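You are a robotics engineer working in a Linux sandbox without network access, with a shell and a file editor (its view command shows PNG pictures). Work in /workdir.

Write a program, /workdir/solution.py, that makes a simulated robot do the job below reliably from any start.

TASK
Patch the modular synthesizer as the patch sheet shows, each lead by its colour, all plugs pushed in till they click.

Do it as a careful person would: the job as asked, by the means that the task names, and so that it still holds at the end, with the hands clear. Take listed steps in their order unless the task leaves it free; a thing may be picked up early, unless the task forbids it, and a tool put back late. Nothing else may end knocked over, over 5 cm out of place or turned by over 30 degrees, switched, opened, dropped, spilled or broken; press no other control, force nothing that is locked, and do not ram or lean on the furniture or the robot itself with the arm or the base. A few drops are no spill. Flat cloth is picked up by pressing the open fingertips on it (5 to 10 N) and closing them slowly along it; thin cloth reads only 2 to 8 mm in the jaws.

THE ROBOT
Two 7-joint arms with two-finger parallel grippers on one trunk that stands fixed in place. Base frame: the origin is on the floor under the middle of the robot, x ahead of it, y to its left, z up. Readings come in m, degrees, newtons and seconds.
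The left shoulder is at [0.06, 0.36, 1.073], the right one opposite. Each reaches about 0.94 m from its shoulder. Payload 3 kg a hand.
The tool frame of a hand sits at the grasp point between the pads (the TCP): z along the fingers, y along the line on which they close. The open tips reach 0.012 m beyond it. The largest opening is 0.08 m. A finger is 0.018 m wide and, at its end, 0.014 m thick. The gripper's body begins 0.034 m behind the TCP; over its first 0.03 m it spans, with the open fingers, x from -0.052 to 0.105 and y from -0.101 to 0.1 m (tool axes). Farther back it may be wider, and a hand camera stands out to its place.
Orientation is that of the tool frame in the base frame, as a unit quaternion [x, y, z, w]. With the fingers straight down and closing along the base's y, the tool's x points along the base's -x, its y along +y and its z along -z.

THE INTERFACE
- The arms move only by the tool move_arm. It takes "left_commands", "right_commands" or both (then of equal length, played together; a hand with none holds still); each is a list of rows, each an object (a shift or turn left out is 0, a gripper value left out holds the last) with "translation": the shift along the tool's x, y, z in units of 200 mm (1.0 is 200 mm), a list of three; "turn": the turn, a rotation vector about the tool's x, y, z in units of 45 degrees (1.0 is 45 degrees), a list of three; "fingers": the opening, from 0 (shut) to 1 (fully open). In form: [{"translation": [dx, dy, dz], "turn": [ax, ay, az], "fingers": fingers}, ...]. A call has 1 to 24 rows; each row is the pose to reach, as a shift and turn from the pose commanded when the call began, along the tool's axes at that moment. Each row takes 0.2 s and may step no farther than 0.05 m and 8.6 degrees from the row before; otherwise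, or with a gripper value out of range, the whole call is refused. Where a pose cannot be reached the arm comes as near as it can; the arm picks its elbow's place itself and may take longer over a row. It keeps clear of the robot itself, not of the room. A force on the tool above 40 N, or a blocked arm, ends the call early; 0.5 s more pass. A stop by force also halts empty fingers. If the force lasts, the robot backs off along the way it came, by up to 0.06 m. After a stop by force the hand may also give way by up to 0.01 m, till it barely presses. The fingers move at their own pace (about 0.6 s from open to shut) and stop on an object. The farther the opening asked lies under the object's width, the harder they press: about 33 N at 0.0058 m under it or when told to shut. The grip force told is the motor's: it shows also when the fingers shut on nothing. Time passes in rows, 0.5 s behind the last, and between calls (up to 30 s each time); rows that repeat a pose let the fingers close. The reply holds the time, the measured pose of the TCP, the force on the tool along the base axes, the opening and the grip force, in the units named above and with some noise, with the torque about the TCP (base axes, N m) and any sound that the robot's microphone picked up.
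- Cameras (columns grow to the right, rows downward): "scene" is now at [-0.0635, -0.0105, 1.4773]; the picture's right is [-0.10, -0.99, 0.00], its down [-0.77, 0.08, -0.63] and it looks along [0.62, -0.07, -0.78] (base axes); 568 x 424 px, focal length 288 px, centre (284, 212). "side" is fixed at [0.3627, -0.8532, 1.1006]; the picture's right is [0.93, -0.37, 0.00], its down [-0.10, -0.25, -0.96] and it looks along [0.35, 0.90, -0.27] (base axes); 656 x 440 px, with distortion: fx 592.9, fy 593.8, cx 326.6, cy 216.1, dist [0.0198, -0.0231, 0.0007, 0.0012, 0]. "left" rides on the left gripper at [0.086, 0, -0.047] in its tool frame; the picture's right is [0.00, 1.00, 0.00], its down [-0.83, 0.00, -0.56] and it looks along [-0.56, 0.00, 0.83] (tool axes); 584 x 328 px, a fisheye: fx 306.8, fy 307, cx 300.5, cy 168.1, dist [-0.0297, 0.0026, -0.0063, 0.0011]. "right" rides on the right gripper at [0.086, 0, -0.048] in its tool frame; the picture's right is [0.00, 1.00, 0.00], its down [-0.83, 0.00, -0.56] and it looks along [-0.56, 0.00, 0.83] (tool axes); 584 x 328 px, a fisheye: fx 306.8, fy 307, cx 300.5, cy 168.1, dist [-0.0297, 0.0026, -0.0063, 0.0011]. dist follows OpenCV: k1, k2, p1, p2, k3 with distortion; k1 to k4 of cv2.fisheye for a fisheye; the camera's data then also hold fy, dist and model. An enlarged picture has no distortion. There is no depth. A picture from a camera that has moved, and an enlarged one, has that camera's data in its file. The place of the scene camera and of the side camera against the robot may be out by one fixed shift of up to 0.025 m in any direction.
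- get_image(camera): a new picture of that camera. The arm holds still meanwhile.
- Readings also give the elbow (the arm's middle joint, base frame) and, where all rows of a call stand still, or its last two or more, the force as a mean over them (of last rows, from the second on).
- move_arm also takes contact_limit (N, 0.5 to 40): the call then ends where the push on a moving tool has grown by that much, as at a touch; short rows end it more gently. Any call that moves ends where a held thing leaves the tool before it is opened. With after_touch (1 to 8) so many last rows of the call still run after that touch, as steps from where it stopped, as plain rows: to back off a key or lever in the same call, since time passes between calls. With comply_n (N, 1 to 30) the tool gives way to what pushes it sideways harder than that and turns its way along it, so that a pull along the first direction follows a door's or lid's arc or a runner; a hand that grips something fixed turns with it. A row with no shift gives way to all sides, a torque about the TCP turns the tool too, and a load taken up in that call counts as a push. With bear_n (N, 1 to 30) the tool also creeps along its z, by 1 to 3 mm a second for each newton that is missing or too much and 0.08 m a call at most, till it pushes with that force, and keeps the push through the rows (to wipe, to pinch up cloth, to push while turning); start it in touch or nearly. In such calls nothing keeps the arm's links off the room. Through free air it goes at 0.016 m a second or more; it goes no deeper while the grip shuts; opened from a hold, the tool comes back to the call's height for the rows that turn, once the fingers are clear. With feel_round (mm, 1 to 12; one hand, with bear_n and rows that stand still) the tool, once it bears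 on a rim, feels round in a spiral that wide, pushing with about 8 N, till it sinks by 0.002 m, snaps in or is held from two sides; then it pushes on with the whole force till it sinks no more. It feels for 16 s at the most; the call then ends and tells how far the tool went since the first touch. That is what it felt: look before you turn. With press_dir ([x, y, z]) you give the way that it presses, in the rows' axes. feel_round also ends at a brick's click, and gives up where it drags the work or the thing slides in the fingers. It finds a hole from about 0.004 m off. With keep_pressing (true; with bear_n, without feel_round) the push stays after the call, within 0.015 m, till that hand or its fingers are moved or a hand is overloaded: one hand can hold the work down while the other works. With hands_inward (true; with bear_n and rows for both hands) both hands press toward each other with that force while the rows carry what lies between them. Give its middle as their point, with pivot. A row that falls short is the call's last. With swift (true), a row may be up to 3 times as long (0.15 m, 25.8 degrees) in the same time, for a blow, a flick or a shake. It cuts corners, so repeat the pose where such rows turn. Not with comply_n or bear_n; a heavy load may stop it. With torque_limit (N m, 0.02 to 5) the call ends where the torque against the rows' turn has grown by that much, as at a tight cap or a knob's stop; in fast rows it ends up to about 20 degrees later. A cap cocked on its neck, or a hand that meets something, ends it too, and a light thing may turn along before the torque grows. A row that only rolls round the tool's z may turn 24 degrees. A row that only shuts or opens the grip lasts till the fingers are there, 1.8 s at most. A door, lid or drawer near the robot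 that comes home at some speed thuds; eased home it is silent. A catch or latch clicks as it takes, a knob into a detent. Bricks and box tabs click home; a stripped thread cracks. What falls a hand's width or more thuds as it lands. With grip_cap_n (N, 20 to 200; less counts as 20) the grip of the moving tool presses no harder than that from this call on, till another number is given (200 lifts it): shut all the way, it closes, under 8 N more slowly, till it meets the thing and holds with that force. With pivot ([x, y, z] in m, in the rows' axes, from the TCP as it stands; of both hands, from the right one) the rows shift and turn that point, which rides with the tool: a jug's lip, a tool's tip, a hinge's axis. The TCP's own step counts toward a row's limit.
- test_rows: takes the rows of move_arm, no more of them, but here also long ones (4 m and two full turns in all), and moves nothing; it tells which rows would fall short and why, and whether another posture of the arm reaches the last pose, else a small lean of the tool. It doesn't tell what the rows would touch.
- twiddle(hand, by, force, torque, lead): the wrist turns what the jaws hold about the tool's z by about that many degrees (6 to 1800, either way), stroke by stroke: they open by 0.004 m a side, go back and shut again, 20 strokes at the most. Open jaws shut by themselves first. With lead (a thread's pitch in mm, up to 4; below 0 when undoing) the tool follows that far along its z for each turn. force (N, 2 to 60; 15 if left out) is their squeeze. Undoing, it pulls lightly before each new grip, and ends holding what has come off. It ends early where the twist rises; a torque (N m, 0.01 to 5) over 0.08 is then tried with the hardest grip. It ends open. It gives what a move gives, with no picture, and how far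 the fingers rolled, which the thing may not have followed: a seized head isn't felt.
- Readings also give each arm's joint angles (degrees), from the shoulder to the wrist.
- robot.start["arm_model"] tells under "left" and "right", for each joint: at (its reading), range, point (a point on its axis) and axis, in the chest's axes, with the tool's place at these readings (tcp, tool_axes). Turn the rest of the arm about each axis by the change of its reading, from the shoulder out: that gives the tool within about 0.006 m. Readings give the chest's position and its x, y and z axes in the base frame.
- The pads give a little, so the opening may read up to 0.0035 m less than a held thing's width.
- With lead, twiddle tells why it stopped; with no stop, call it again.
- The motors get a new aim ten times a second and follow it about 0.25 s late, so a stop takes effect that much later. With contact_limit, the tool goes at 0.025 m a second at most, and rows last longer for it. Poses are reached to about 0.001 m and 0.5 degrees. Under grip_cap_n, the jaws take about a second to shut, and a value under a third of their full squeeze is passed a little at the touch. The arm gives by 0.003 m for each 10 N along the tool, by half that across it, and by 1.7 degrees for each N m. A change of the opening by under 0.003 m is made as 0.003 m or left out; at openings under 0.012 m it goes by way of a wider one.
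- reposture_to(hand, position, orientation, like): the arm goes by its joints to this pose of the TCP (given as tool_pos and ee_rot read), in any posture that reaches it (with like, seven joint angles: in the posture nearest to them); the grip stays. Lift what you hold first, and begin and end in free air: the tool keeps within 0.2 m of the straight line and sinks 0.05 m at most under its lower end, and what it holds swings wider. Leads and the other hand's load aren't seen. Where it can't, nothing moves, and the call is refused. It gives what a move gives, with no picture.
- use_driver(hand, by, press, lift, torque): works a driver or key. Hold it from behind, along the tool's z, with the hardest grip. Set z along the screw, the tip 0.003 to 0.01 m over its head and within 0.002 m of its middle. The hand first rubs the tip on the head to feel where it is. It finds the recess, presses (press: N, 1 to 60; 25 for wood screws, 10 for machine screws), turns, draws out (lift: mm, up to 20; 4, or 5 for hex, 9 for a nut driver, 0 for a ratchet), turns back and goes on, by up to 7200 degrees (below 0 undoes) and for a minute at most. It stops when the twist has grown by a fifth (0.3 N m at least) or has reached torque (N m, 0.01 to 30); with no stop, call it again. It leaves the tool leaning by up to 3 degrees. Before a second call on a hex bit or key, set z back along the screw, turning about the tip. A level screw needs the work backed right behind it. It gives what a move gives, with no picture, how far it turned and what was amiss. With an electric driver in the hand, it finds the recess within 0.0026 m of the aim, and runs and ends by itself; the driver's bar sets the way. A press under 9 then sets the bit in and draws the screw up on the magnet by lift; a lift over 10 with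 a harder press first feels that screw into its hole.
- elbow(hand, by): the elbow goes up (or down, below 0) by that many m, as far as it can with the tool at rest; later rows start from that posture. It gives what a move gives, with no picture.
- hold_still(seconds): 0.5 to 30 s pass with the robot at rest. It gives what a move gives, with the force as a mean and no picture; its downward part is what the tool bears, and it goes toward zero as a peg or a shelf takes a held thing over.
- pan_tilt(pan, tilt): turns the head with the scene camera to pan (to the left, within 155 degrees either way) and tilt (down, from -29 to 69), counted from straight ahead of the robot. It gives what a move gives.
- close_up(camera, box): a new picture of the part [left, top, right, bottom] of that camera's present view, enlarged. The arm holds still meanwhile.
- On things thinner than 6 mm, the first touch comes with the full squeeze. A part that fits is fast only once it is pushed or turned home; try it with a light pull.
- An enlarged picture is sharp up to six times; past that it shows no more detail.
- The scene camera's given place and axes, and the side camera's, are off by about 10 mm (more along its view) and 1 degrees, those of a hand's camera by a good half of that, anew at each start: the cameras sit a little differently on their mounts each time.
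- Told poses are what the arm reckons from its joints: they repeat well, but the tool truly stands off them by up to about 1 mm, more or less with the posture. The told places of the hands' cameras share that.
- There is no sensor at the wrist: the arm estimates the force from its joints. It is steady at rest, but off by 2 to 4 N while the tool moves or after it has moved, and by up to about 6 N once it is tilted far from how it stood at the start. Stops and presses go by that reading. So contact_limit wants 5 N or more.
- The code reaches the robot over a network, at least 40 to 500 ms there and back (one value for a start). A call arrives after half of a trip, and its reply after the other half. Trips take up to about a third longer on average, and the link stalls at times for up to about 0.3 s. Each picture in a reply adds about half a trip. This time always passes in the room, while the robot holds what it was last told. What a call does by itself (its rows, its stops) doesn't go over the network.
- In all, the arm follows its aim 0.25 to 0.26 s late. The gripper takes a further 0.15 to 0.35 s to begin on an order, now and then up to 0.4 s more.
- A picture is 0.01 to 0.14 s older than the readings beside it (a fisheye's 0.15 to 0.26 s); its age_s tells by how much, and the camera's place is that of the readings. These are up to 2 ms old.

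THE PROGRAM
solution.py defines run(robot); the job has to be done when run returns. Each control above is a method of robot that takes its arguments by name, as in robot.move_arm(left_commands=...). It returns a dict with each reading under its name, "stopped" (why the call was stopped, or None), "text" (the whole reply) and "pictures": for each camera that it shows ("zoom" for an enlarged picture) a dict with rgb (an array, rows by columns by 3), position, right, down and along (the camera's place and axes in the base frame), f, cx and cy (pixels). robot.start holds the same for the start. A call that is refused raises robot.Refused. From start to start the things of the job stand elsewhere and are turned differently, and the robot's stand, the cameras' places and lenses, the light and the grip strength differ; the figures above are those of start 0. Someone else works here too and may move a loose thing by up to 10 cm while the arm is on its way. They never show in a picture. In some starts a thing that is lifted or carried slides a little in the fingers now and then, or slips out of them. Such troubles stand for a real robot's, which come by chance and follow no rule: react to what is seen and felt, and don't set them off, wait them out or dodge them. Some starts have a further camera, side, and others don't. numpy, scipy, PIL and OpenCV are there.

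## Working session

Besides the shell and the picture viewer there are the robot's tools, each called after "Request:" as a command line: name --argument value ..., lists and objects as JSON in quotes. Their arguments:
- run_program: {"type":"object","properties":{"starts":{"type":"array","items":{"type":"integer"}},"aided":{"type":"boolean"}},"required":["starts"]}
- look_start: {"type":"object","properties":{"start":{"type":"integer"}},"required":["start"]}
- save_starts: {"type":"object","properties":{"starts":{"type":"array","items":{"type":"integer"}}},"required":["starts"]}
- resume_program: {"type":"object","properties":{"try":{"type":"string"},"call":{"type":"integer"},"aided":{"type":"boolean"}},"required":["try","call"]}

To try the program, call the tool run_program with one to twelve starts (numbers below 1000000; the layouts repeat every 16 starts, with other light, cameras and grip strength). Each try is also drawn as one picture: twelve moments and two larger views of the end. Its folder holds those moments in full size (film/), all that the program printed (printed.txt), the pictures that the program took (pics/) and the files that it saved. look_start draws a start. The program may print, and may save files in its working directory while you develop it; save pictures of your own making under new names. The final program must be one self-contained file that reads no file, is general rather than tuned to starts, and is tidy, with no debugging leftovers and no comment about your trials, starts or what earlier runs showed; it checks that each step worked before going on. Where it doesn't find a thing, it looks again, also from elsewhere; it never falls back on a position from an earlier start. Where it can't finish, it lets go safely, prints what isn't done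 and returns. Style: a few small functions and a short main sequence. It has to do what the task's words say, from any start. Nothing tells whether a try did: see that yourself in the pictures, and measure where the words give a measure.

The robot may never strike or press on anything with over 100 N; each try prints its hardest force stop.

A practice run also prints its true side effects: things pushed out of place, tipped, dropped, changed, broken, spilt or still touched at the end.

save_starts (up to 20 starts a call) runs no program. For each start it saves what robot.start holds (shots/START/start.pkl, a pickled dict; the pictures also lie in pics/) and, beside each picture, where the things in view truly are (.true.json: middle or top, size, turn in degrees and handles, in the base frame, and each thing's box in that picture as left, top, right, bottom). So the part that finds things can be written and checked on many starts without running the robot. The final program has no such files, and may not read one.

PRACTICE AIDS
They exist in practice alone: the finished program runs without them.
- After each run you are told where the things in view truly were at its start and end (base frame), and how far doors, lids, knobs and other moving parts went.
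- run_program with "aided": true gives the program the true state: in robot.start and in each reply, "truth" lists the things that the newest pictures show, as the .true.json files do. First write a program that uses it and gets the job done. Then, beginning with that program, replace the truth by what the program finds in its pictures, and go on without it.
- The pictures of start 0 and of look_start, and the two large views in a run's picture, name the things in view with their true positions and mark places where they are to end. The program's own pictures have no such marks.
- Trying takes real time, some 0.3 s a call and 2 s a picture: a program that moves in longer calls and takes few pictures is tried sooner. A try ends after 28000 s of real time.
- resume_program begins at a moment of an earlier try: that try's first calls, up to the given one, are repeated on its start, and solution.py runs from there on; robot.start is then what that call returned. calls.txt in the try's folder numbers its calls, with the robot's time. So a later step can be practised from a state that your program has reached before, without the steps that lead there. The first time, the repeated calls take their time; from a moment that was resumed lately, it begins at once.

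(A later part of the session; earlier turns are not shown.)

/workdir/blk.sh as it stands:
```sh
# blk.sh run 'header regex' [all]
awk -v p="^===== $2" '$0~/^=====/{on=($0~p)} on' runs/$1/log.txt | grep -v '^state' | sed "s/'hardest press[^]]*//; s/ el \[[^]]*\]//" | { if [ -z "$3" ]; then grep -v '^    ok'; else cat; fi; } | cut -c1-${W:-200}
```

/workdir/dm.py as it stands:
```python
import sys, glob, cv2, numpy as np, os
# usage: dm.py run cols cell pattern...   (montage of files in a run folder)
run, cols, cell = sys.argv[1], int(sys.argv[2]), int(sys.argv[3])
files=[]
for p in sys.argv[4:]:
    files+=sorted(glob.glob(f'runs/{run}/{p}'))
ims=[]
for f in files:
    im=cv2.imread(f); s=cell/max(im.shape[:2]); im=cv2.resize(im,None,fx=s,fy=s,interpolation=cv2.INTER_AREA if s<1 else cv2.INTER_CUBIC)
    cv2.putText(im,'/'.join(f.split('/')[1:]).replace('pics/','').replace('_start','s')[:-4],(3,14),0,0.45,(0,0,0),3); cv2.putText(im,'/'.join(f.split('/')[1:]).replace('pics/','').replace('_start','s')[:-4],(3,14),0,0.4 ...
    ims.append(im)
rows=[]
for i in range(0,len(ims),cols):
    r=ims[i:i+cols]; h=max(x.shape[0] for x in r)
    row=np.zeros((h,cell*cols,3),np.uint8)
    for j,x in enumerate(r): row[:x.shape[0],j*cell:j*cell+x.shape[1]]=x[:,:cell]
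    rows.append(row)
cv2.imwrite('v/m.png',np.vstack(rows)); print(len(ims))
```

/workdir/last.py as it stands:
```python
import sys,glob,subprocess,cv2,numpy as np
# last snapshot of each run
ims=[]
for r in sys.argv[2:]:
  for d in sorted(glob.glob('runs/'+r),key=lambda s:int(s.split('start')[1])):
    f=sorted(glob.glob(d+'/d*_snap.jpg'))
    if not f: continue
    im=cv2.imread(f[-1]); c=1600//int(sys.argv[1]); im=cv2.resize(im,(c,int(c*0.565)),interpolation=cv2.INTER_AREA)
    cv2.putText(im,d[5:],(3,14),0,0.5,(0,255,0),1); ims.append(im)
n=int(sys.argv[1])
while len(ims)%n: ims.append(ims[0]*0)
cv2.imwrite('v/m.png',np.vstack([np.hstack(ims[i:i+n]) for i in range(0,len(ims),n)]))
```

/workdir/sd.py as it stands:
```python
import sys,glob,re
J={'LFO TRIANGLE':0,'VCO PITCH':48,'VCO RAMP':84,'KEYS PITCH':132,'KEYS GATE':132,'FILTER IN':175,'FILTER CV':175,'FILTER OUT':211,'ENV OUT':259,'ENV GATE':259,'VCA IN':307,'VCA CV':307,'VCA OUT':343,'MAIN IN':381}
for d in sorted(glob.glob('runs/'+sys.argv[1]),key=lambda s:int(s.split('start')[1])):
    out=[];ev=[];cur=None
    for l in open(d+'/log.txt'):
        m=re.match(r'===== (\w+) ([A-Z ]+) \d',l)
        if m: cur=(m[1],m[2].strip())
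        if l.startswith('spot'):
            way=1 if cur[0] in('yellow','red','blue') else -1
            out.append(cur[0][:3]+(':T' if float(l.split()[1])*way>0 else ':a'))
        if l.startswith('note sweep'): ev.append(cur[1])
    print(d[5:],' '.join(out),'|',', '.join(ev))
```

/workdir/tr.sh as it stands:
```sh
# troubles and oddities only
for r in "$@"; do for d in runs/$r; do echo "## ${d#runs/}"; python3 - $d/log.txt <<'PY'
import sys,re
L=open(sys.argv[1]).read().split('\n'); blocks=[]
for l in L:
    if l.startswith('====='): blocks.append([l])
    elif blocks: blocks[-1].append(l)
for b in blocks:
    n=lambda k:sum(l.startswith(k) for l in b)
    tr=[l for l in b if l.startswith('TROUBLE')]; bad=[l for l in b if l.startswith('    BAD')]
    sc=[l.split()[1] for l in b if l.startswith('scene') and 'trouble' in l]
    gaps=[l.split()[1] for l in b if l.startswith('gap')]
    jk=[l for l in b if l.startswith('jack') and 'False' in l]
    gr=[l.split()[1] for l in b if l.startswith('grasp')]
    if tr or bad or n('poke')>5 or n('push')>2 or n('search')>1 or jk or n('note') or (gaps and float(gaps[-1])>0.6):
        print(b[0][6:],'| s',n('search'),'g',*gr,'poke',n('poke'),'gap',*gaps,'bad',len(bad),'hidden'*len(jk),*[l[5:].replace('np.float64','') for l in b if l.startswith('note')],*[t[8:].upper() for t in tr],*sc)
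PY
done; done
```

Request:
run_program --starts '[16,18,21,25]'

```text
start 16: the program ran to its end; ended at 876 s after 471 calls; force stops 0; side effects: none; picture: runs/023_start16/film.png
truly, at the start (base frame, m): yellow patch lead middle [0.679, 0.228, 0.743]; yellow plug middle [0.656, 0.135, 0.745], turned -68.0 degrees; yellow plug middle [0.617, 0.155, 0.745], turned -167.0 degrees; green patch lead middle [0.573, -0.277, 0.743]; green plug middle [0.593, -0.183, 0.745], turned 15.0 degrees; green plug middle [0.633, -0.202, 0.745], turned 5.0 degrees; red patch lead middle [0.886, 0.368, 0.743]; red plug middle [0.891, 0.272, 0.745], turned -150.0 degrees; red plug middle [0.847, 0.28, 0.745], turned -150.0 degrees; blue patch lead middle [0.638, 0.398, 0.743]; blue plug middle [0.67, 0.308, 0.745], turned -134.0 degrees; blue plug middle [0.626, 0.303, 0.745], turned -34.0 degrees; orange patch lead middle [0.663, -0.365, 0.743]; orange plug middle [0.606, -0.288, 0.745], turned 62.0 degrees; orange plug middle [0.645, -0.27, 0.745], turned 64.0 degrees; purple patch lead middle [0.635, -0.101, 0.743]
truly, at the end (base frame, m): yellow patch lead middle [0.832, 0.108, 0.834]; yellow plug middle [0.793, 0.053, 0.804], turned -155.0 degrees; yellow plug middle [0.786, 0.137, 0.804], turned 30.0 degrees; green patch lead middle [0.574, -0.278, 0.743]; green plug middle [0.593, -0.183, 0.745], turned 15.0 degrees; green plug middle [0.633, -0.202, 0.745], turned 114.0 degrees; red patch lead middle [0.835, 0.043, 0.841]; red plug middle [0.796, 0.01, 0.804], turned -175.0 degrees; red plug middle [0.789, 0.101, 0.804], turned 35.0 degrees; blue patch lead middle [0.634, 0.398, 0.743]; blue plug middle [0.669, 0.308, 0.745],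 turned -98.0 degrees; blue plug middle [0.626, 0.303, 0.745], turned -34.0 degrees; orange patch lead middle [0.813, -0.052, 0.822]; orange plug middle [0.8, -0.026, 0.804], turned -175.0 degrees; orange plug middle [0.808, -0.121, 0.804], turned 31.0 degrees; purple patch lead middle [0.635, -0.103, 0.743]
Not done: blue to LFO TRIANGLE, blue to FILTER CV, green to KEYS GATE, green to ENV GATE, purple to ENV OUT, purple to VCA CV

start 18: the program ran to its end; ended at 766 s after 476 calls; force stops 0; side effects: none; picture: runs/023_start18/film.png
truly, at the start (base frame, m): yellow patch lead middle [0.634, 0.444, 0.743]; yellow plug middle [0.674, 0.356, 0.745], turned -95.0 degrees; yellow plug middle [0.631, 0.348, 0.745], turned -129.0 degrees; green patch lead middle [0.749, -0.243, 0.743]; green plug middle [0.739, -0.148, 0.745], turned 33.0 degrees; green plug middle [0.783, -0.154, 0.745], turned 133.0 degrees; red patch lead middle [0.757, 0.528, 0.743]; red plug middle [0.799, 0.442, 0.745], turned -128.0 degrees; red plug middle [0.756, 0.433, 0.745], turned -128.0 degrees; blue patch lead middle [0.667, 0.532, 0.743]; blue plug middle [0.691, 0.439, 0.745], turned -139.0 degrees; blue plug middle [0.646, 0.439, 0.746], turned 90.0 degrees; orange patch lead middle [0.678, -0.239, 0.743]; orange plug middle [0.632, -0.155, 0.745], turned 155.0 degrees; orange plug middle [0.674, -0.144, 0.745], turned 55.0 degrees; purple patch lead middle [0.629, 0.176, 0.743]
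truly, at the end (base frame, m): yellow patch lead middle [0.834, 0.233, 0.842]; yellow plug middle [0.789, 0.275, 0.804], turned 19.0 degrees; yellow plug middle [0.786, 0.191, 0.804], turned -24.0 degrees; green patch lead middle [0.743, -0.243, 0.743]; green plug middle [0.739, -0.148, 0.745], turned 21.0 degrees; green plug middle [0.783, -0.154, 0.745], turned 131.0 degrees; red patch lead middle [0.781, 0.186, 0.819]; red plug middle [0.784, 0.149, 0.804], turned -179.0 degrees; red plug middle [0.788, 0.239, 0.804], turned -29.0 degrees; blue patch lead middle [0.588, 0.424, 0.743]; blue plug middle [0.693, 0.432, 0.745], turned 53.0 degrees; blue plug middle [0.645, 0.336, 0.745], turned -91.0 degrees; orange patch lead middle [0.783, 0.047, 0.823]; orange plug middle [0.783, 0.113, 0.804], turned 119.0 degrees; orange plug middle [0.778, 0.017, 0.804], turned -30.0 degrees; purple patch lead middle [0.629, 0.176, 0.743]
Not done: blue to LFO TRIANGLE, blue to FILTER CV, green to KEYS GATE, green to ENV GATE, purple to ENV OUT, purple to VCA CV

start 21: the program ran to its end; ended at 753 s after 437 calls; force stops 0; side effects: none; picture: runs/023_start21/film.png
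truly, at the start (base frame, m): yellow patch lead middle [0.674, 0.384, 0.743]; yellow plug middle [0.723, 0.302, 0.745], turned -22.0 degrees; yellow plug middle [0.681, 0.288, 0.745], turned -122.0 degrees; green patch lead middle [0.75, -0.395, 0.743]; green plug middle [0.679, -0.331, 0.745], turned 75.0 degrees; green plug middle [0.715, -0.306, 0.745], turned 175.0 degrees; red patch lead middle [0.853, 0.399, 0.743]; red plug middle [0.861, 0.304, 0.745], turned -149.0 degrees; red plug middle [0.818, 0.311, 0.745], turned -148.0 degrees; blue patch lead middle [0.549, 0.313, 0.743]; blue plug middle [0.622, 0.252, 0.745], turned -103.0 degrees; blue plug middle [0.587, 0.225, 0.745], turned -3.0 degrees; orange patch lead middle [0.586, -0.301, 0.743]; orange plug middle [0.582, -0.205, 0.745], turned 135.0 degrees; orange plug middle [0.626, -0.214, 0.745], turned 29.0 degrees; purple patch lead middle [0.594, -0.121, 0.743]
truly, at the end (base frame, m): yellow patch lead middle [0.79, 0.078, 0.822]; yellow plug middle [0.75, 0.048, 0.804], turned 32.0 degrees; yellow plug middle [0.739, 0.131, 0.803], turned -18.0 degrees; green patch lead middle [0.737, -0.403, 0.743]; green plug middle [0.678, -0.331, 0.745], turned 60.0 degrees; green plug middle [0.714, -0.307, 0.745], turned 167.0 degrees; red patch lead middle [0.792, 0.039, 0.833]; red plug middle [0.756, 0.005, 0.804], turned -166.0 degrees; red plug middle [0.744, 0.095, 0.804], turned 33.0 degrees; blue patch lead middle [0.546, 0.311, 0.743]; blue plug middle [0.622, 0.252, 0.745], turned 5.0 degrees; blue plug middle [0.587, 0.225, 0.745], turned 3.0 degrees; orange patch lead middle [0.803, -0.051, 0.829]; orange plug middle [0.773, -0.126, 0.804], turned -17.0 degrees; orange plug middle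 [0.76, -0.03, 0.803], turned -177.0 degrees; purple patch lead middle [0.594, -0.121, 0.743]
Not done: blue to LFO TRIANGLE, blue to FILTER CV, green to KEYS GATE, green to ENV GATE, purple to ENV OUT, purple to VCA CV

start 25: the program ran to its end; ended at 670 s after 422 calls; force stops 0; side effects: none; picture: runs/023_start25/film.png
truly, at the start (base frame, m): yellow patch lead middle [0.713, 0.365, 0.743]; yellow plug middle [0.69, 0.272, 0.745], turned -68.0 degrees; yellow plug middle [0.651, 0.292, 0.745], turned -171.0 degrees; green patch lead middle [0.637, -0.193, 0.743]; green plug middle [0.576, -0.119, 0.745], turned 67.0 degrees; green plug middle [0.615, -0.1, 0.745], turned 171.0 degrees; red patch lead middle [0.795, 0.474, 0.743]; red plug middle [0.842, 0.391, 0.745], turned -124.0 degrees; red plug middle [0.799, 0.378, 0.745], turned -124.0 degrees; blue patch lead middle [0.682, 0.455, 0.743]; blue plug middle [0.714, 0.364, 0.746], turned 96.0 degrees; blue plug middle [0.67, 0.36, 0.745], turned -12.0 degrees; orange patch lead middle [0.687, -0.294, 0.743]; orange plug middle [0.614, -0.231, 0.745], turned 177.0 degrees; orange plug middle [0.651, -0.207, 0.746], turned -61.0 degrees; purple patch lead middle [0.704, -0.039, 0.743]
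truly, at the end (base frame, m): yellow patch lead middle [0.837, 0.153, 0.82]; yellow plug middle [0.793, 0.128, 0.804], turned 3.0 degrees; yellow plug middle [0.792, 0.212, 0.804], turned -15.0 degrees; green patch lead middle [0.638, -0.193, 0.743]; green plug middle [0.576, -0.119, 0.745], turned 84.0 degrees; green plug middle [0.615, -0.1, 0.745], turned 167.0 degrees; red patch lead middle [0.789, 0.13, 0.82]; red plug middle [0.794, 0.085, 0.804], turned 179.0 degrees; red plug middle [0.793, 0.176, 0.804], turned -26.0 degrees; blue patch lead middle [0.623, 0.22, 0.758]; blue plug middle [0.65, 0.306, 0.745], turned -19.0 degrees; blue plug middle [0.637, 0.311, 0.747], turned -10.0 degrees; orange patch lead middle [0.78, -0.028, 0.822]; orange plug middle [0.796, -0.047, 0.804], turned -30.0 degrees; orange plug middle [0.795, 0.049, 0.804], turned 179.0 degrees; purple patch lead middle [0.704, -0.039, 0.743]
Not done: blue to LFO TRIANGLE, blue to FILTER CV, green to KEYS GATE, green to ENV GATE, purple to ENV OUT, purple to VCA CV
```

```bash
cd /workdir && sh tr.sh '023_*'; python3 sd.py '023_*'; grep -h '^over' runs/023_*/log.txt | tr '\n' ' '; python3 last.py 2 '023_*'
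```

```text
## 023_start16
orange FILTER OUT 0 706.1 | s 1 g 8.5 5.6 poke 5 gap 2.5 1.7 2.1 -0.4 bad 0  sweep (0, 1) 0.0
## 023_start18
yellow VCO PITCH 0 203.1 | s 1 g 3.4 5.0 poke 14 gap 7.6 -2.4 bad 0 
## 023_start21
## 023_start25
023_start16 pin:T yel:a red:a ora:T | FILTER OUT
023_start18 pin:T yel:a red:T ora:a | 
023_start21 pin:T yel:T red:a ora:a | 
023_start25 pin:T yel:T red:T ora:a | 
over 0.0 over 0.0 over 0.0 over 0.0 over 0.0 over 0.0 over 0.0 over 0.0 over 0.0 over 0.0 over 0.0 over 0.0 over 0.0 over 0.0 over 0.0 over -0.096 
```

View /workdir/v/m.png

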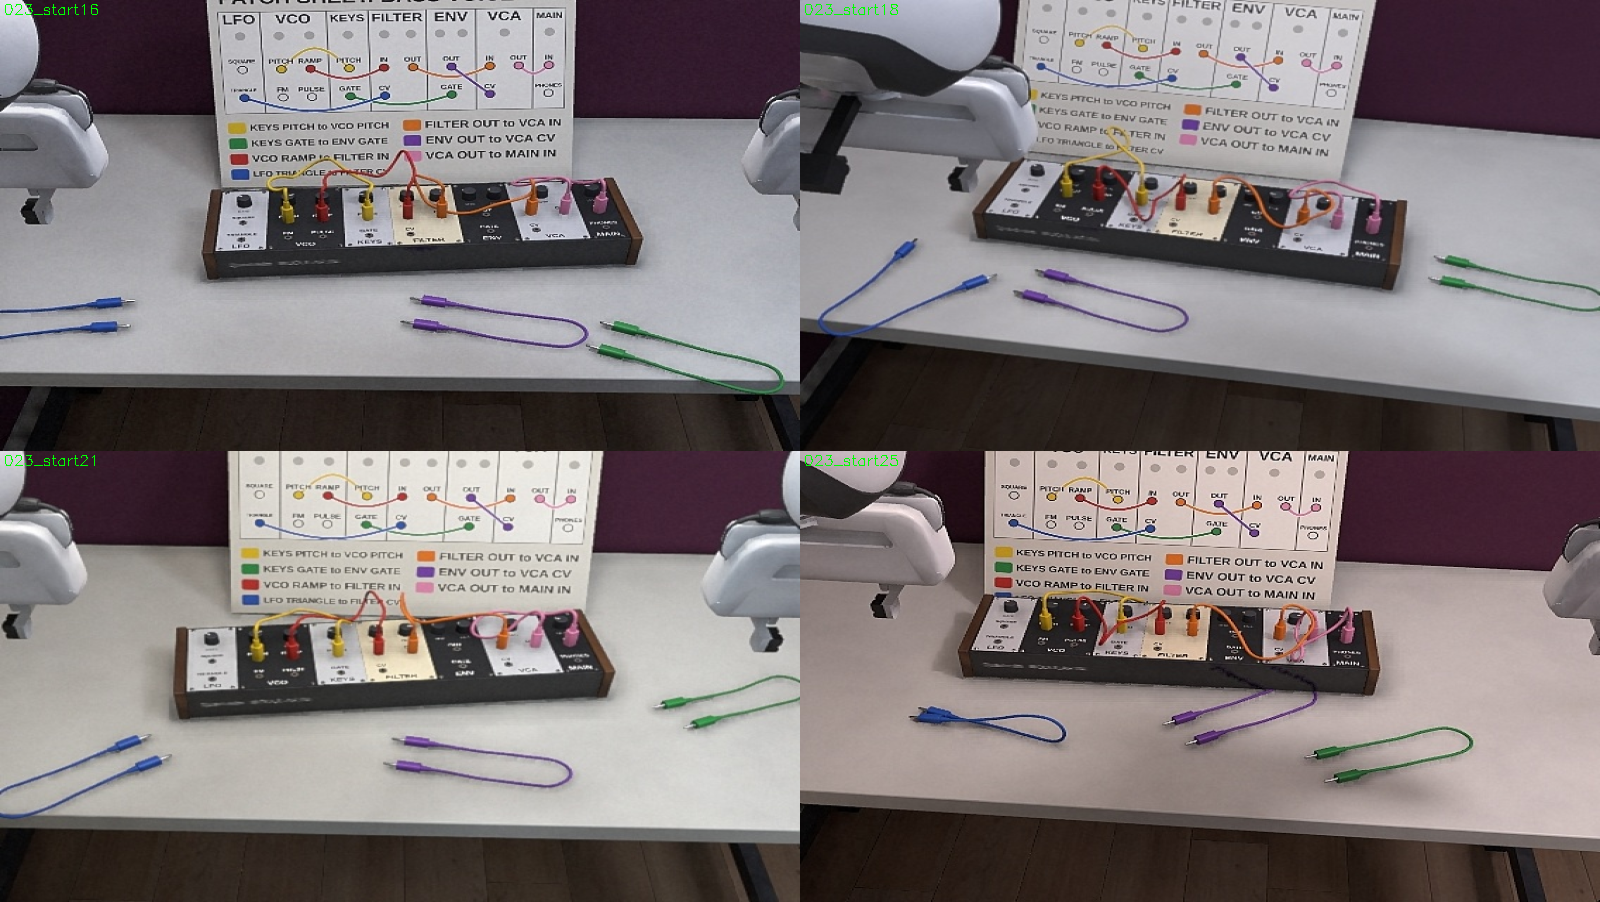

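```bash
which gcc cc g++ clang tcc rustc go; python3 -c "import numba" ; python3 -c "import numpy,scipy;print(numpy.__version__,scipy.__version__)"; python3 --version; cd /workdir; grep -m1 -A60 '===== red FILTER IN' runs/023_start25/log.txt | cut -c1-210 | grep -v state
```

```text
2.3.5 1.16.1
Python 3.13.15
===== red FILTER IN 0 416.1
    ok  left t=417.1 at [0.7544, 0.1751, 0.9999] F [0.2, 1.5, 2.0] w 0.0182 q [-5, 25, 20, 106, -8, 24, -6] el [0.27, 0.35, 1.33]  [-24.0, 26.0, 0.0]
    ok  left t=419.9 at [0.6333, 0.1737, 1.0134] F [1.0, 1.0, 0.9] w 0.0 q [19, 11, -1, 114, -1, 52, 20] el [0.2, 0.31, 1.37]  [1.0, 3.0, 0.0]
search red [(1.09, [0.182, -0.153, -0.048], -169), (0.7, [0.179, -0.166, -0.048], -179), (0.58, [0.17, -0.07, -0.048], 11)]
grasp 10.6 left [0.654  0.0776 0.7531] [-13.  -2.   0.]
    ok  left t=423.6 at [0.663, 0.1163, 0.8831] F [-0.8, 1.9, 0.5] w 0.02 q [20, 32, 3, 102, -1, 48, 10] el [0.28, 0.28, 1.3]  [-13.0, -2.0, 0.0]
show 32 pick 0.743 [ 0.181 -0.152 -0.049] -170.7847 [-0.125  0.437  0.891]
    ok  left t=425.6 at [0.6544, 0.0776, 0.8229] F [-0.4, 1.4, 0.7] w 0.02 q [23, 39, 3, 100, -2, 43, 14] el [0.3, 0.25, 1.27]  [-13.0, -2.0, 0.0]
show 33 pick 0.747 [ 0.181 -0.153 -0.047] -166.0661 [-0.317  0.248  0.915]
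grasp 5.7 left [0.6529 0.081  0.7608] [14.  0.  9.]
    ok  left t=429.4 at [0.6525, 0.0816, 0.7752] F [1.0, 1.2, 0.0] w 0.02 q [21, 42, 4, 106, 10, 27, 28] el [0.31, 0.26, 1.25]  [14.0, 0.0, 9.0]
    ok  left t=430.8 at [0.6529, 0.081, 0.7613] F [-0.1, 1.6, 0.8] w 0.02 q [21, 44, 4, 105, 10, 26, 28] el [0.32, 0.25, 1.24]  [14.0, 0.0, 9.0]
short by 0.0004948346135960069
    ok  left t=432.0 at [0.6528, 0.081, 0.7613] F [-0.1, 1.7, 0.9] w 0.0103 q [21, 44, 4, 105, 10, 26, 28] el [0.32, 0.25, 1.24]  grip
    ok  left t=433.8 at [0.6529, 0.0811, 0.8609] F [-0.5, 0.1, 0.2] w 0.0103 q [21, 32, 3, 108, 10, 35, 30] el [0.28, 0.27, 1.3]  [14.0, 0.0, 9.0]
    ok  left t=437.1 at [0.6439, 0.1544, 0.9194] F [1.1, 2.3, -0.5] w 0.0102 q [12, 22, 2, 115, 48, 45, 69] el [0.25, 0.32, 1.34]  [91.0, -33.0, 0.0]
    ok  right t=442.7 at [0.5457, 0.0152, 0.9484] F [1.4, -1.5, 4.3] w 0.0224 q [7, 28, 15, 123, 103, 75, -153] el [0.27, -0.31, 1.32]  [91.0, 90.0, 0.0]
show 34 held 0.798 [11.5 -0.4 16. ] 67.2 [24.4 -0.2 21.4] 0.0102 [-0.05   0.123]
    ok  right t=445.7 at [0.6446, 0.0771, 0.9136] F [0.5, -2.4, 3.5] w 0.0224 q [12, 46, 14, 96, 100, 70, -145] el [0.33, -0.28, 1.23]  [91.0, 90.0, 0.0]
    ok  right t=446.9 at [0.6456, 0.1197, 0.9138] F [1.5, -1.9, 2.1] w 0.0224 q [15, 49, 15, 91, 102, 66, -144] el [0.34, -0.26, 1.22]  [91.0, 90.0, 0.0]
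    ok  right t=448.1 at [0.6448, 0.1203, 0.9141] F [0.0, -1.4, 2.3] w 0.0024 q [15, 49, 16, 91, 102, 66, -144] el [0.34, -0.26, 1.22]  grip
    ok  left t=449.2 at [0.6438, 0.1544, 0.919] F [1.7, 2.1, 2.9] w 0.0222 q [12, 22, 2, 115, 48, 45, 69] el [0.25, 0.32, 1.34]  grip
    ok  left t=451.4 at [0.6443, 0.1571, 0.9075] F [0.6, 2.4, 3.1] w 0.0222 q [-7, 33, 10, 112, 80, 72, 37] el [0.3, 0.37, 1.29]  [91.0, -75.0, 0.0]
    ok  left t=452.7 at [0.6444, 0.1571, 0.9075] F [1.0, 2.6, 3.1] w 0.0104 q [-7, 33, 10, 112, 80, 72, 37] el [0.3, 0.37, 1.29]  grip
    ok  right t=453.9 at [0.6451, 0.1203, 0.914] F [1.2, -1.4, 1.5] w 0.0224 q [15, 49, 16, 91, 102, 66, -144] el [0.34, -0.26, 1.22]  grip
    ok  right t=456.1 at [0.5456, 0.0151, 0.9492] F [2.0, 0.3, 2.6] w 0.0224 q [5, 28, 16, 123, 103, 74, -153] el [0.27, -0.32, 1.32]  [91.0, 90.0, 0.0]
show 35 held 0.817 [ 9.9 -0.3 20. ] 24.8 [15.7 -0.3 32.7] 0.0104 [ 0.114 -0.036]
    ok  right t=458.6 at [0.546, 0.0152, 0.9998] F [1.4, -0.4, 1.5] w 0.0224 q [5, 21, 17, 125, 103, 74, -148] el [0.24, -0.32, 1.34]  [91.0, 90.0, 0.0]
    ok  left t=465.9 at [0.6437, 0.1762, 0.9125] F [0.6, -0.3, -0.4] w 0.0104 q [20, 23, -5, 111, 16, 49, 66] el [0.25, 0.3, 1.33]  [61.0, -10.0, 0.0]
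over 0.0
    ok  left t=473.1 at [0.7953, 0.086, 0.87] F [0.9, 1.4, 0.4] w 0.0104 q [26, 47, -6, 86, -13, 25, 34] el [0.32, 0.24, 1.23]  [1.0, 25.0, 0.0]
    ok  left t=474.3 at [0.7954, 0.086, 0.8699] F [0.9, 1.5, 0.2] w 0.0104 q [26, 47, -6, 86, -13, 25, 34] el [0.32, 0.24, 1.23]  [1.0, 25.0, 0.0]
jack FILTER IN True 3 [-0.3104 -0.2042 -0.104 ]
show 36 held 0.97 [ 9.7  0.1 20.1] 24.6 [15.5 -0.  32.8] 0.0104 [0. 0.]
    ok  left t=476.0 at [0.7957, 0.085, 0.8331] F [0.3, 1.6, 0.9] w 0.0104 q [26, 51, -6, 85, -13, 22, 35] el [0.33, 0.24, 1.21]  [1.0, 25.0, 0.0]
    ok  left t=477.2 at [0.7957, 0.0857, 0.826] F [-0.3, 1.7, 4.0] w 0.0103 q [26, 52, -6, 84, -13, 22, 35] el [0.33, 0.24, 1.2]  [1.0, 25.0, 0.0]
poke 0 0 [-0.1138  0.8227 -3.9923] [-0.3  1.7  4. ]
    ok  left t=478.2 at [0.7957, 0.0858, 0.8218] F [-1.0, 1.6, 5.0] w 0.0103 q [26, 53, -6, 84, -13, 21, 35] el [0.34, 0.24, 1.2]  [1.0, 25.0, 0.0]
poke 0 0 [-0.2138  0.8243 -8.1923] [-1.   1.6  5. ]
    ok  left t=479.9 at [0.7953, 0.0856, 0.8152] F [1.1, 0.2, 12.2] w 0.0103 q [26, 53, -7, 84, -13, 20, 36] el [0.34, 0.24, 1.2] ['heard: snap'] [1.0, 25.0, 0.0]
push True [  0.1937  -0.4031 -14.7907] [ 1.1  0.2 12.2]
    ok  left t=480.9 at [0.7955, 0.0855, 0.8153] F [2.4, -0.4, 2.8] w 0.0103 q [26, 53, -7, 84, -13, 20, 35] el [0.34, 0.24, 1.2]  [1.0, 25.0, 0.0]
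show 37 held 0.944 [ 9.4  0.3 20.2] 24.6 [15.3  0.3 32.9] 0.0103 [0. 0.]
gap -0.7 [ 2.4 -0.4  2.8]
    ok  left t=482.7 at [0.7947, 0.0854, 0.8147] F [0.0, 0.3, 1.8] w 0.0182 q [26, 53, -6, 84, -13, 21, 35] el [0.34, 0.24, 1.2]  grip
    ok  left t=488.0 at [0.7546, 0.0851, 0.9248] F [0.5, 2.9, 0.3] w 0.0182 q [28, 36, -7, 98, -14, 25, 35] el [0.28, 0.25, 1.28]  [1.0, 25.0, 0.0]
===== orange VCA IN 0 489.1
    ok  left t=490.1 at [0.7548, 0.0853, 0.9989] F [1.3, 0.5, -2.1] w 0.0182 q [28, 29, -6, 96, -12, 33, 33] el [0.26, 0.26, 1.31]  [1.0, 25.0, 0.0]
    ok  right t=495.7 at [0.6388, -0.1521, 1.0135] F [-2.0, -0.6, -0.7] w 0.0 q [20, 13, 0, 111, -1, 53, 20] el [0.2, -0.31, 1.36]  [1.0, 3.0, 0.0]
search orange [(1.09, [0.457, -0.157, -0.048], 131), (1.09, [0.48, -0.188, -0.048], 121), (0.7, [0.469, -0.196, -0.048], 121), (0.64, [0.445, -0.161, -0.048], 121)]
grasp 8.6 right [ 0.6187 -0.235   0.7568] [-59. -15.   0.]
    ok  right t=502.2 at [0.584, -0.2562, 0.8872] F [-0.9, -1.5, 1.7] w 0.02 q [14, 16, -6, 125, 22, 46, 51] el [0.23, -0.33, 1.35]  [-59.0, -15.0, 0.0]
show 38 pick 0.909 [ 0.479 -0.191 -0.05 ] 126.0 [0.046 0.07  0.996]
    ok  right t=504.3 at [0.6184, -0.2346, 0.8264] F [-2.0, -2.1, 0.8] w 0.02 q [14, 29, -4, 117, 24, 42, 50] el [0.28, -0.31, 1.31]  [-59.0, -15.0, 0.0]
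show 39 pick 0.9 [ 0.479 -0.191 -0.05 ] 125.6 [0.02  0.057 0.998]
grasp 11.0 right [ 0.6154 -0.2331  0.7564] [-54.  -3.  -9.]
    ok  right t=508.3 at [0.6158, -0.2332, 0.7708] F [-1.8, -1.3, 0.6] w 0.02 q [15, 33, -1, 125, 25, 16, 46] el [0.29, -0.3, 1.29]  [-54.0, -3.0, -9.0]
    ok  right t=509.6 at [0.6155, -0.2332, 0.7567] F [-1.0, -0.5, 2.5] w 0.02 q [15, 35, 0, 124, 25, 15, 45] el [0.3, -0.3, 1.28]  [-54.0, -3.0, -9.0]
short by 0.0002597145298027792which: no gcc in (/usr/local/sbin:/usr/local/bin:/usr/sbin:/usr/bin:/sbin:/bin)
which: no cc in (/usr/local/sbin:/usr/local/bin:/usr/sbin:/usr/bin:/sbin:/bin)
which: no g++ in (/usr/local/sbin:/usr/local/bin:/usr/sbin:/usr/bin:/sbin:/bin)
which: no clang in (/usr/local/sbin:/usr/local/bin:/usr/sbin:/usr/bin:/sbin:/bin)
which: no tcc in (/usr/local/sbin:/usr/local/bin:/usr/sbin:/usr/bin:/sbin:/bin)
which: no rustc in (/usr/local/sbin:/usr/local/bin:/usr/sbin:/usr/bin:/sbin:/bin)
which: no go in (/usr/local/sbin:/usr/local/bin:/usr/sbin:/usr/bin:/sbin:/bin)
Traceback (most recent call last):
  File "<string>", line 1, in <module>
    import numba
ModuleNotFoundError: No module named 'numba'
```

```bash
cd /workdir && cat ft.py; grep -n '^inspect' runs/020_start22/log.txt; grep -n '^inspect' runs/020_start17/log.txt | head -5; sh blk.sh 020_start22 'red FILTER IN' | cut -c1-150 | grep -v '^   ' | head -50
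```

```text
import glob,pickle,sys,time,os
os.chdir('/workdir')
src=''.join(open(f'p/{n}.py').read() for n in ('a_base','a_vis','a_wplug','b_arm','c_job'))
exec(src)
d=open('p/dbg.py').read(); exec(d[d.index('def overlay'):d.index('def dump')])
np.set_printoptions(precision=2,suppress=True,linewidth=200)
def load(f):
    vs,rest=pickle.load(open(f,'rb'))
    return [View(np.float32(a/255),Pose(*p),d) for a,p,d in vs],[Pose(*r) if isinstance(r,tuple) else r for r in rest]
def sheet(ims,cols,name='v/m.png',w=1600):
    cell=w//cols; rows=[]
    ims=[cv2.resize(i,(cell,int(cell*i.shape[0]/i.shape[1])),interpolation=cv2.INTER_AREA) for i in ims]
    while len(ims)%cols: ims.append(ims[0]*0)
    cv2.imwrite(name,np.uint8(np.clip(np.vstack([np.hstack(ims[i:i+cols]) for i in range(0,len(ims),cols)]),0,1)*255)[...,::-1])
796:inspect 105 LFO TRIANGLE 0 {'VCO PITCH': 0.4, 'VCO RAMP': 0.4, 'LFO TRIANGLE': 0.0}
800:inspect 106 KEYS PITCH 0 {'KEYS PITCH': None, 'FILTER IN': None, 'KEYS GATE': 0.4, 'FILTER CV': 0.4}
802:inspect 107 FILTER IN 0 {'FILTER IN': None, 'FILTER OUT': None, 'FILTER CV': 0.4}
804:inspect 108 FILTER OUT 0 {'FILTER OUT': -0.8, 'ENV OUT': None, 'ENV GATE': -0.8}
806:inspect 109 ENV OUT 0 {'VCA IN': None, 'ENV OUT': None, 'VCA CV': -1.2, 'ENV GATE': -0.8}
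808:inspect 110 VCA IN 0 {'VCA OUT': -0.8, 'MAIN IN': -0.4, 'VCA IN': np.float64(-0.4), 'VCA CV': -0.8}
810:inspect 111 KEYS PITCH 35 {'KEYS PITCH': -0.8, 'VCO RAMP': -0.4, 'FILTER IN': 2.0, 'FILTER OUT': -1.6, 'KEYS GATE': -0.4, 'FILTER CV': -0.8}
812:inspect 112 FILTER IN 35 {'KEYS PITCH': None, 'FILTER IN': np.float64(2.8), 'FILTER OUT': -0.8, 'FILTER CV': -0.4}
814:inspect 113 ENV OUT 35 {'FILTER OUT': -0.8, 'VCA IN': -1.2, 'ENV OUT': -0.8, 'VCA CV': -1.2, 'ENV GATE': -0.8}
816:inspect 114 FILTER IN -35 {'FILTER IN': -0.8, 'FILTER OUT': None, 'ENV OUT': 0.0, 'FILTER CV': np.float64(0.4)}
316:inspect 42 VCO RAMP 0 {'VCO RAMP': None}
318:inspect 43 FILTER IN 0 {'FILTER IN': inf}
320:inspect 44 VCO RAMP 35 {'VCO RAMP': None}
322:inspect 45 VCO RAMP -35 {'VCO RAMP': -2.0, 'FILTER IN': inf}
769:inspect 105 LFO TRIANGLE 0 {'VCO PITCH': -2.0, 'VCO RAMP': inf, 'LFO TRIANGLE': -1.6}
===== red FILTER IN 0 448.4
search red [(1.13, [0.108, -0.127, -0.048], 167), (0.71, [0.114, -0.07, -0.048], -3), (0.7, [0.106, -0.139, -0.048], 167)]
grasp 9.9 right [0.6598 0.0187 0.7541] [-13.  10.   0.]
show 33 pick 0.849 [ 0.109 -0.128 -0.044] 172.4 [-0.328  0.572  0.752]
show 34 pick 0.865 [ 0.109 -0.127 -0.045] 169.1 [-0.579  0.371  0.726]
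grasp 4.6 right [0.6611 0.0175 0.7637] [-11.  13.   0.]
short by 0.0006231949481517729
show 35 held 0.761 [13.   0.8 12.4] 67.6 [25.9  0.8 17.8] 0.0115 [-1.615 -0.113]
show 36 held 0.865 [ 9.8  1.  18.4] 23.2 [15.3  0.8 31.2] 0.0115 [-0.694 -0.391]
jack FILTER IN False 2 [0.1618 0.0786 0.0141]
show 37 held 0.533 [ 9.2  0.  19.2] 23.5 [14.8  0.1 32. ] 0.0115 [0. 0.]
poke 0 0 [ 0.047  -0.0719 -3.7937] [ 1.  -1.8  1.9]
poke 0 0 [ 0.1413  0.0335 -7.7937] [ 0.9 -2.2  1. ]
push False [  0.2274  -0.4881 -12.0943] [ 0.4 -2.2 14.1]
show 38 held 0.618 [ 9.2  0.3 18.9] 23.6 [14.8  0.3 31.8] 0.0115 [0. 0.]
gap 2.3 [ 2.8 -1.1  1. ]
push False [  0.1165  -0.294  -11.8943] [ 0.6 -2.4 16. ]
show 39 held 0.701 [ 9.2  0.  19.1] 23.4 [14.8 -0.1 31.9] 0.0109 [0. 0.]
gap 2.4 [ 1.  -0.6  1.9]
push False [ -0.0111   0.1997 -12.7943] [ 0.4 -1.9 19.1]
show 40 held 0.671 [ 9.4  0.2 19.1] 23.6 [15.   0.2 31.9] 0.0112 [0. 0.]
gap 2.1 [ 0.5 -0.7  1.7]
jack FILTER IN True 3 [ 0.1094 -0.0394  0.036 ]
note sweep (0, 1) 0.0
show 41 held 0.905 [ 9.1  0.2 19.5] 22.2 [14.4  0.4 32.5] 0.0112 [0. 0.]
scene 42 swept
show 43 held 0.69 [ 9.3 -0.  19.5] 21.9 [14.5  0.1 32.5] 0.0109 [0. 0.]
poke 0 0 [ 0.0538  0.1983 -4.1161] [ 0.4 -0.5  3.3]
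poke 0 0 [-0.1459  0.1872 -5.2161] [-1.3 -1.4  6.9]
push False [-0.0721 -0.5048 -9.116 ] [-2.4 -2.5 19.5]
show 44 held 0.813 [ 8.8 -0.3 19.9] 22.0 [14.1 -0.3 32.9] 0.0109 [0. 0.]
gap 4.7 [ 1.2 -0.3  2.4]
push False [ -0.0998  -0.0055 -13.016 ] [ 0.2 -3.3 15.4]
show 45 held 0.624 [ 9.3 -0.2 18.6] 21.9 [14.5 -0.3 31.6] 0.0109 [0. 0.]
gap 2.2 [ 1.1 -0.8  1.4]
push True [  0.2052  -0.0888 -14.016 ] [-0.5 -0.9 18.5]
show 46 held 0.665 [ 9.6 -0.3 20.2] 21.9 [14.9 -0.3 33.2] 0.0109 [0. 0.]
gap -0.0 [0.  0.1 3. ]
```

```bash
cd /workdir && python3 dm.py 020_start22 4 400 'd04[056]*' 'd107*' 'd111*' 'd112*' 'd114*' && cp v/m.png v/a.png && python3 dm.py 020_start17 4 400 'd03[6-9]*' 'd04[0-5]*' && python3 -c "
import cv2,numpy as np
cv2.imwrite('v/m.png',np.vstack([cv2.imread('v/a.png'),cv2.imread('v/m.png')]))"
```

```text
7
10
```

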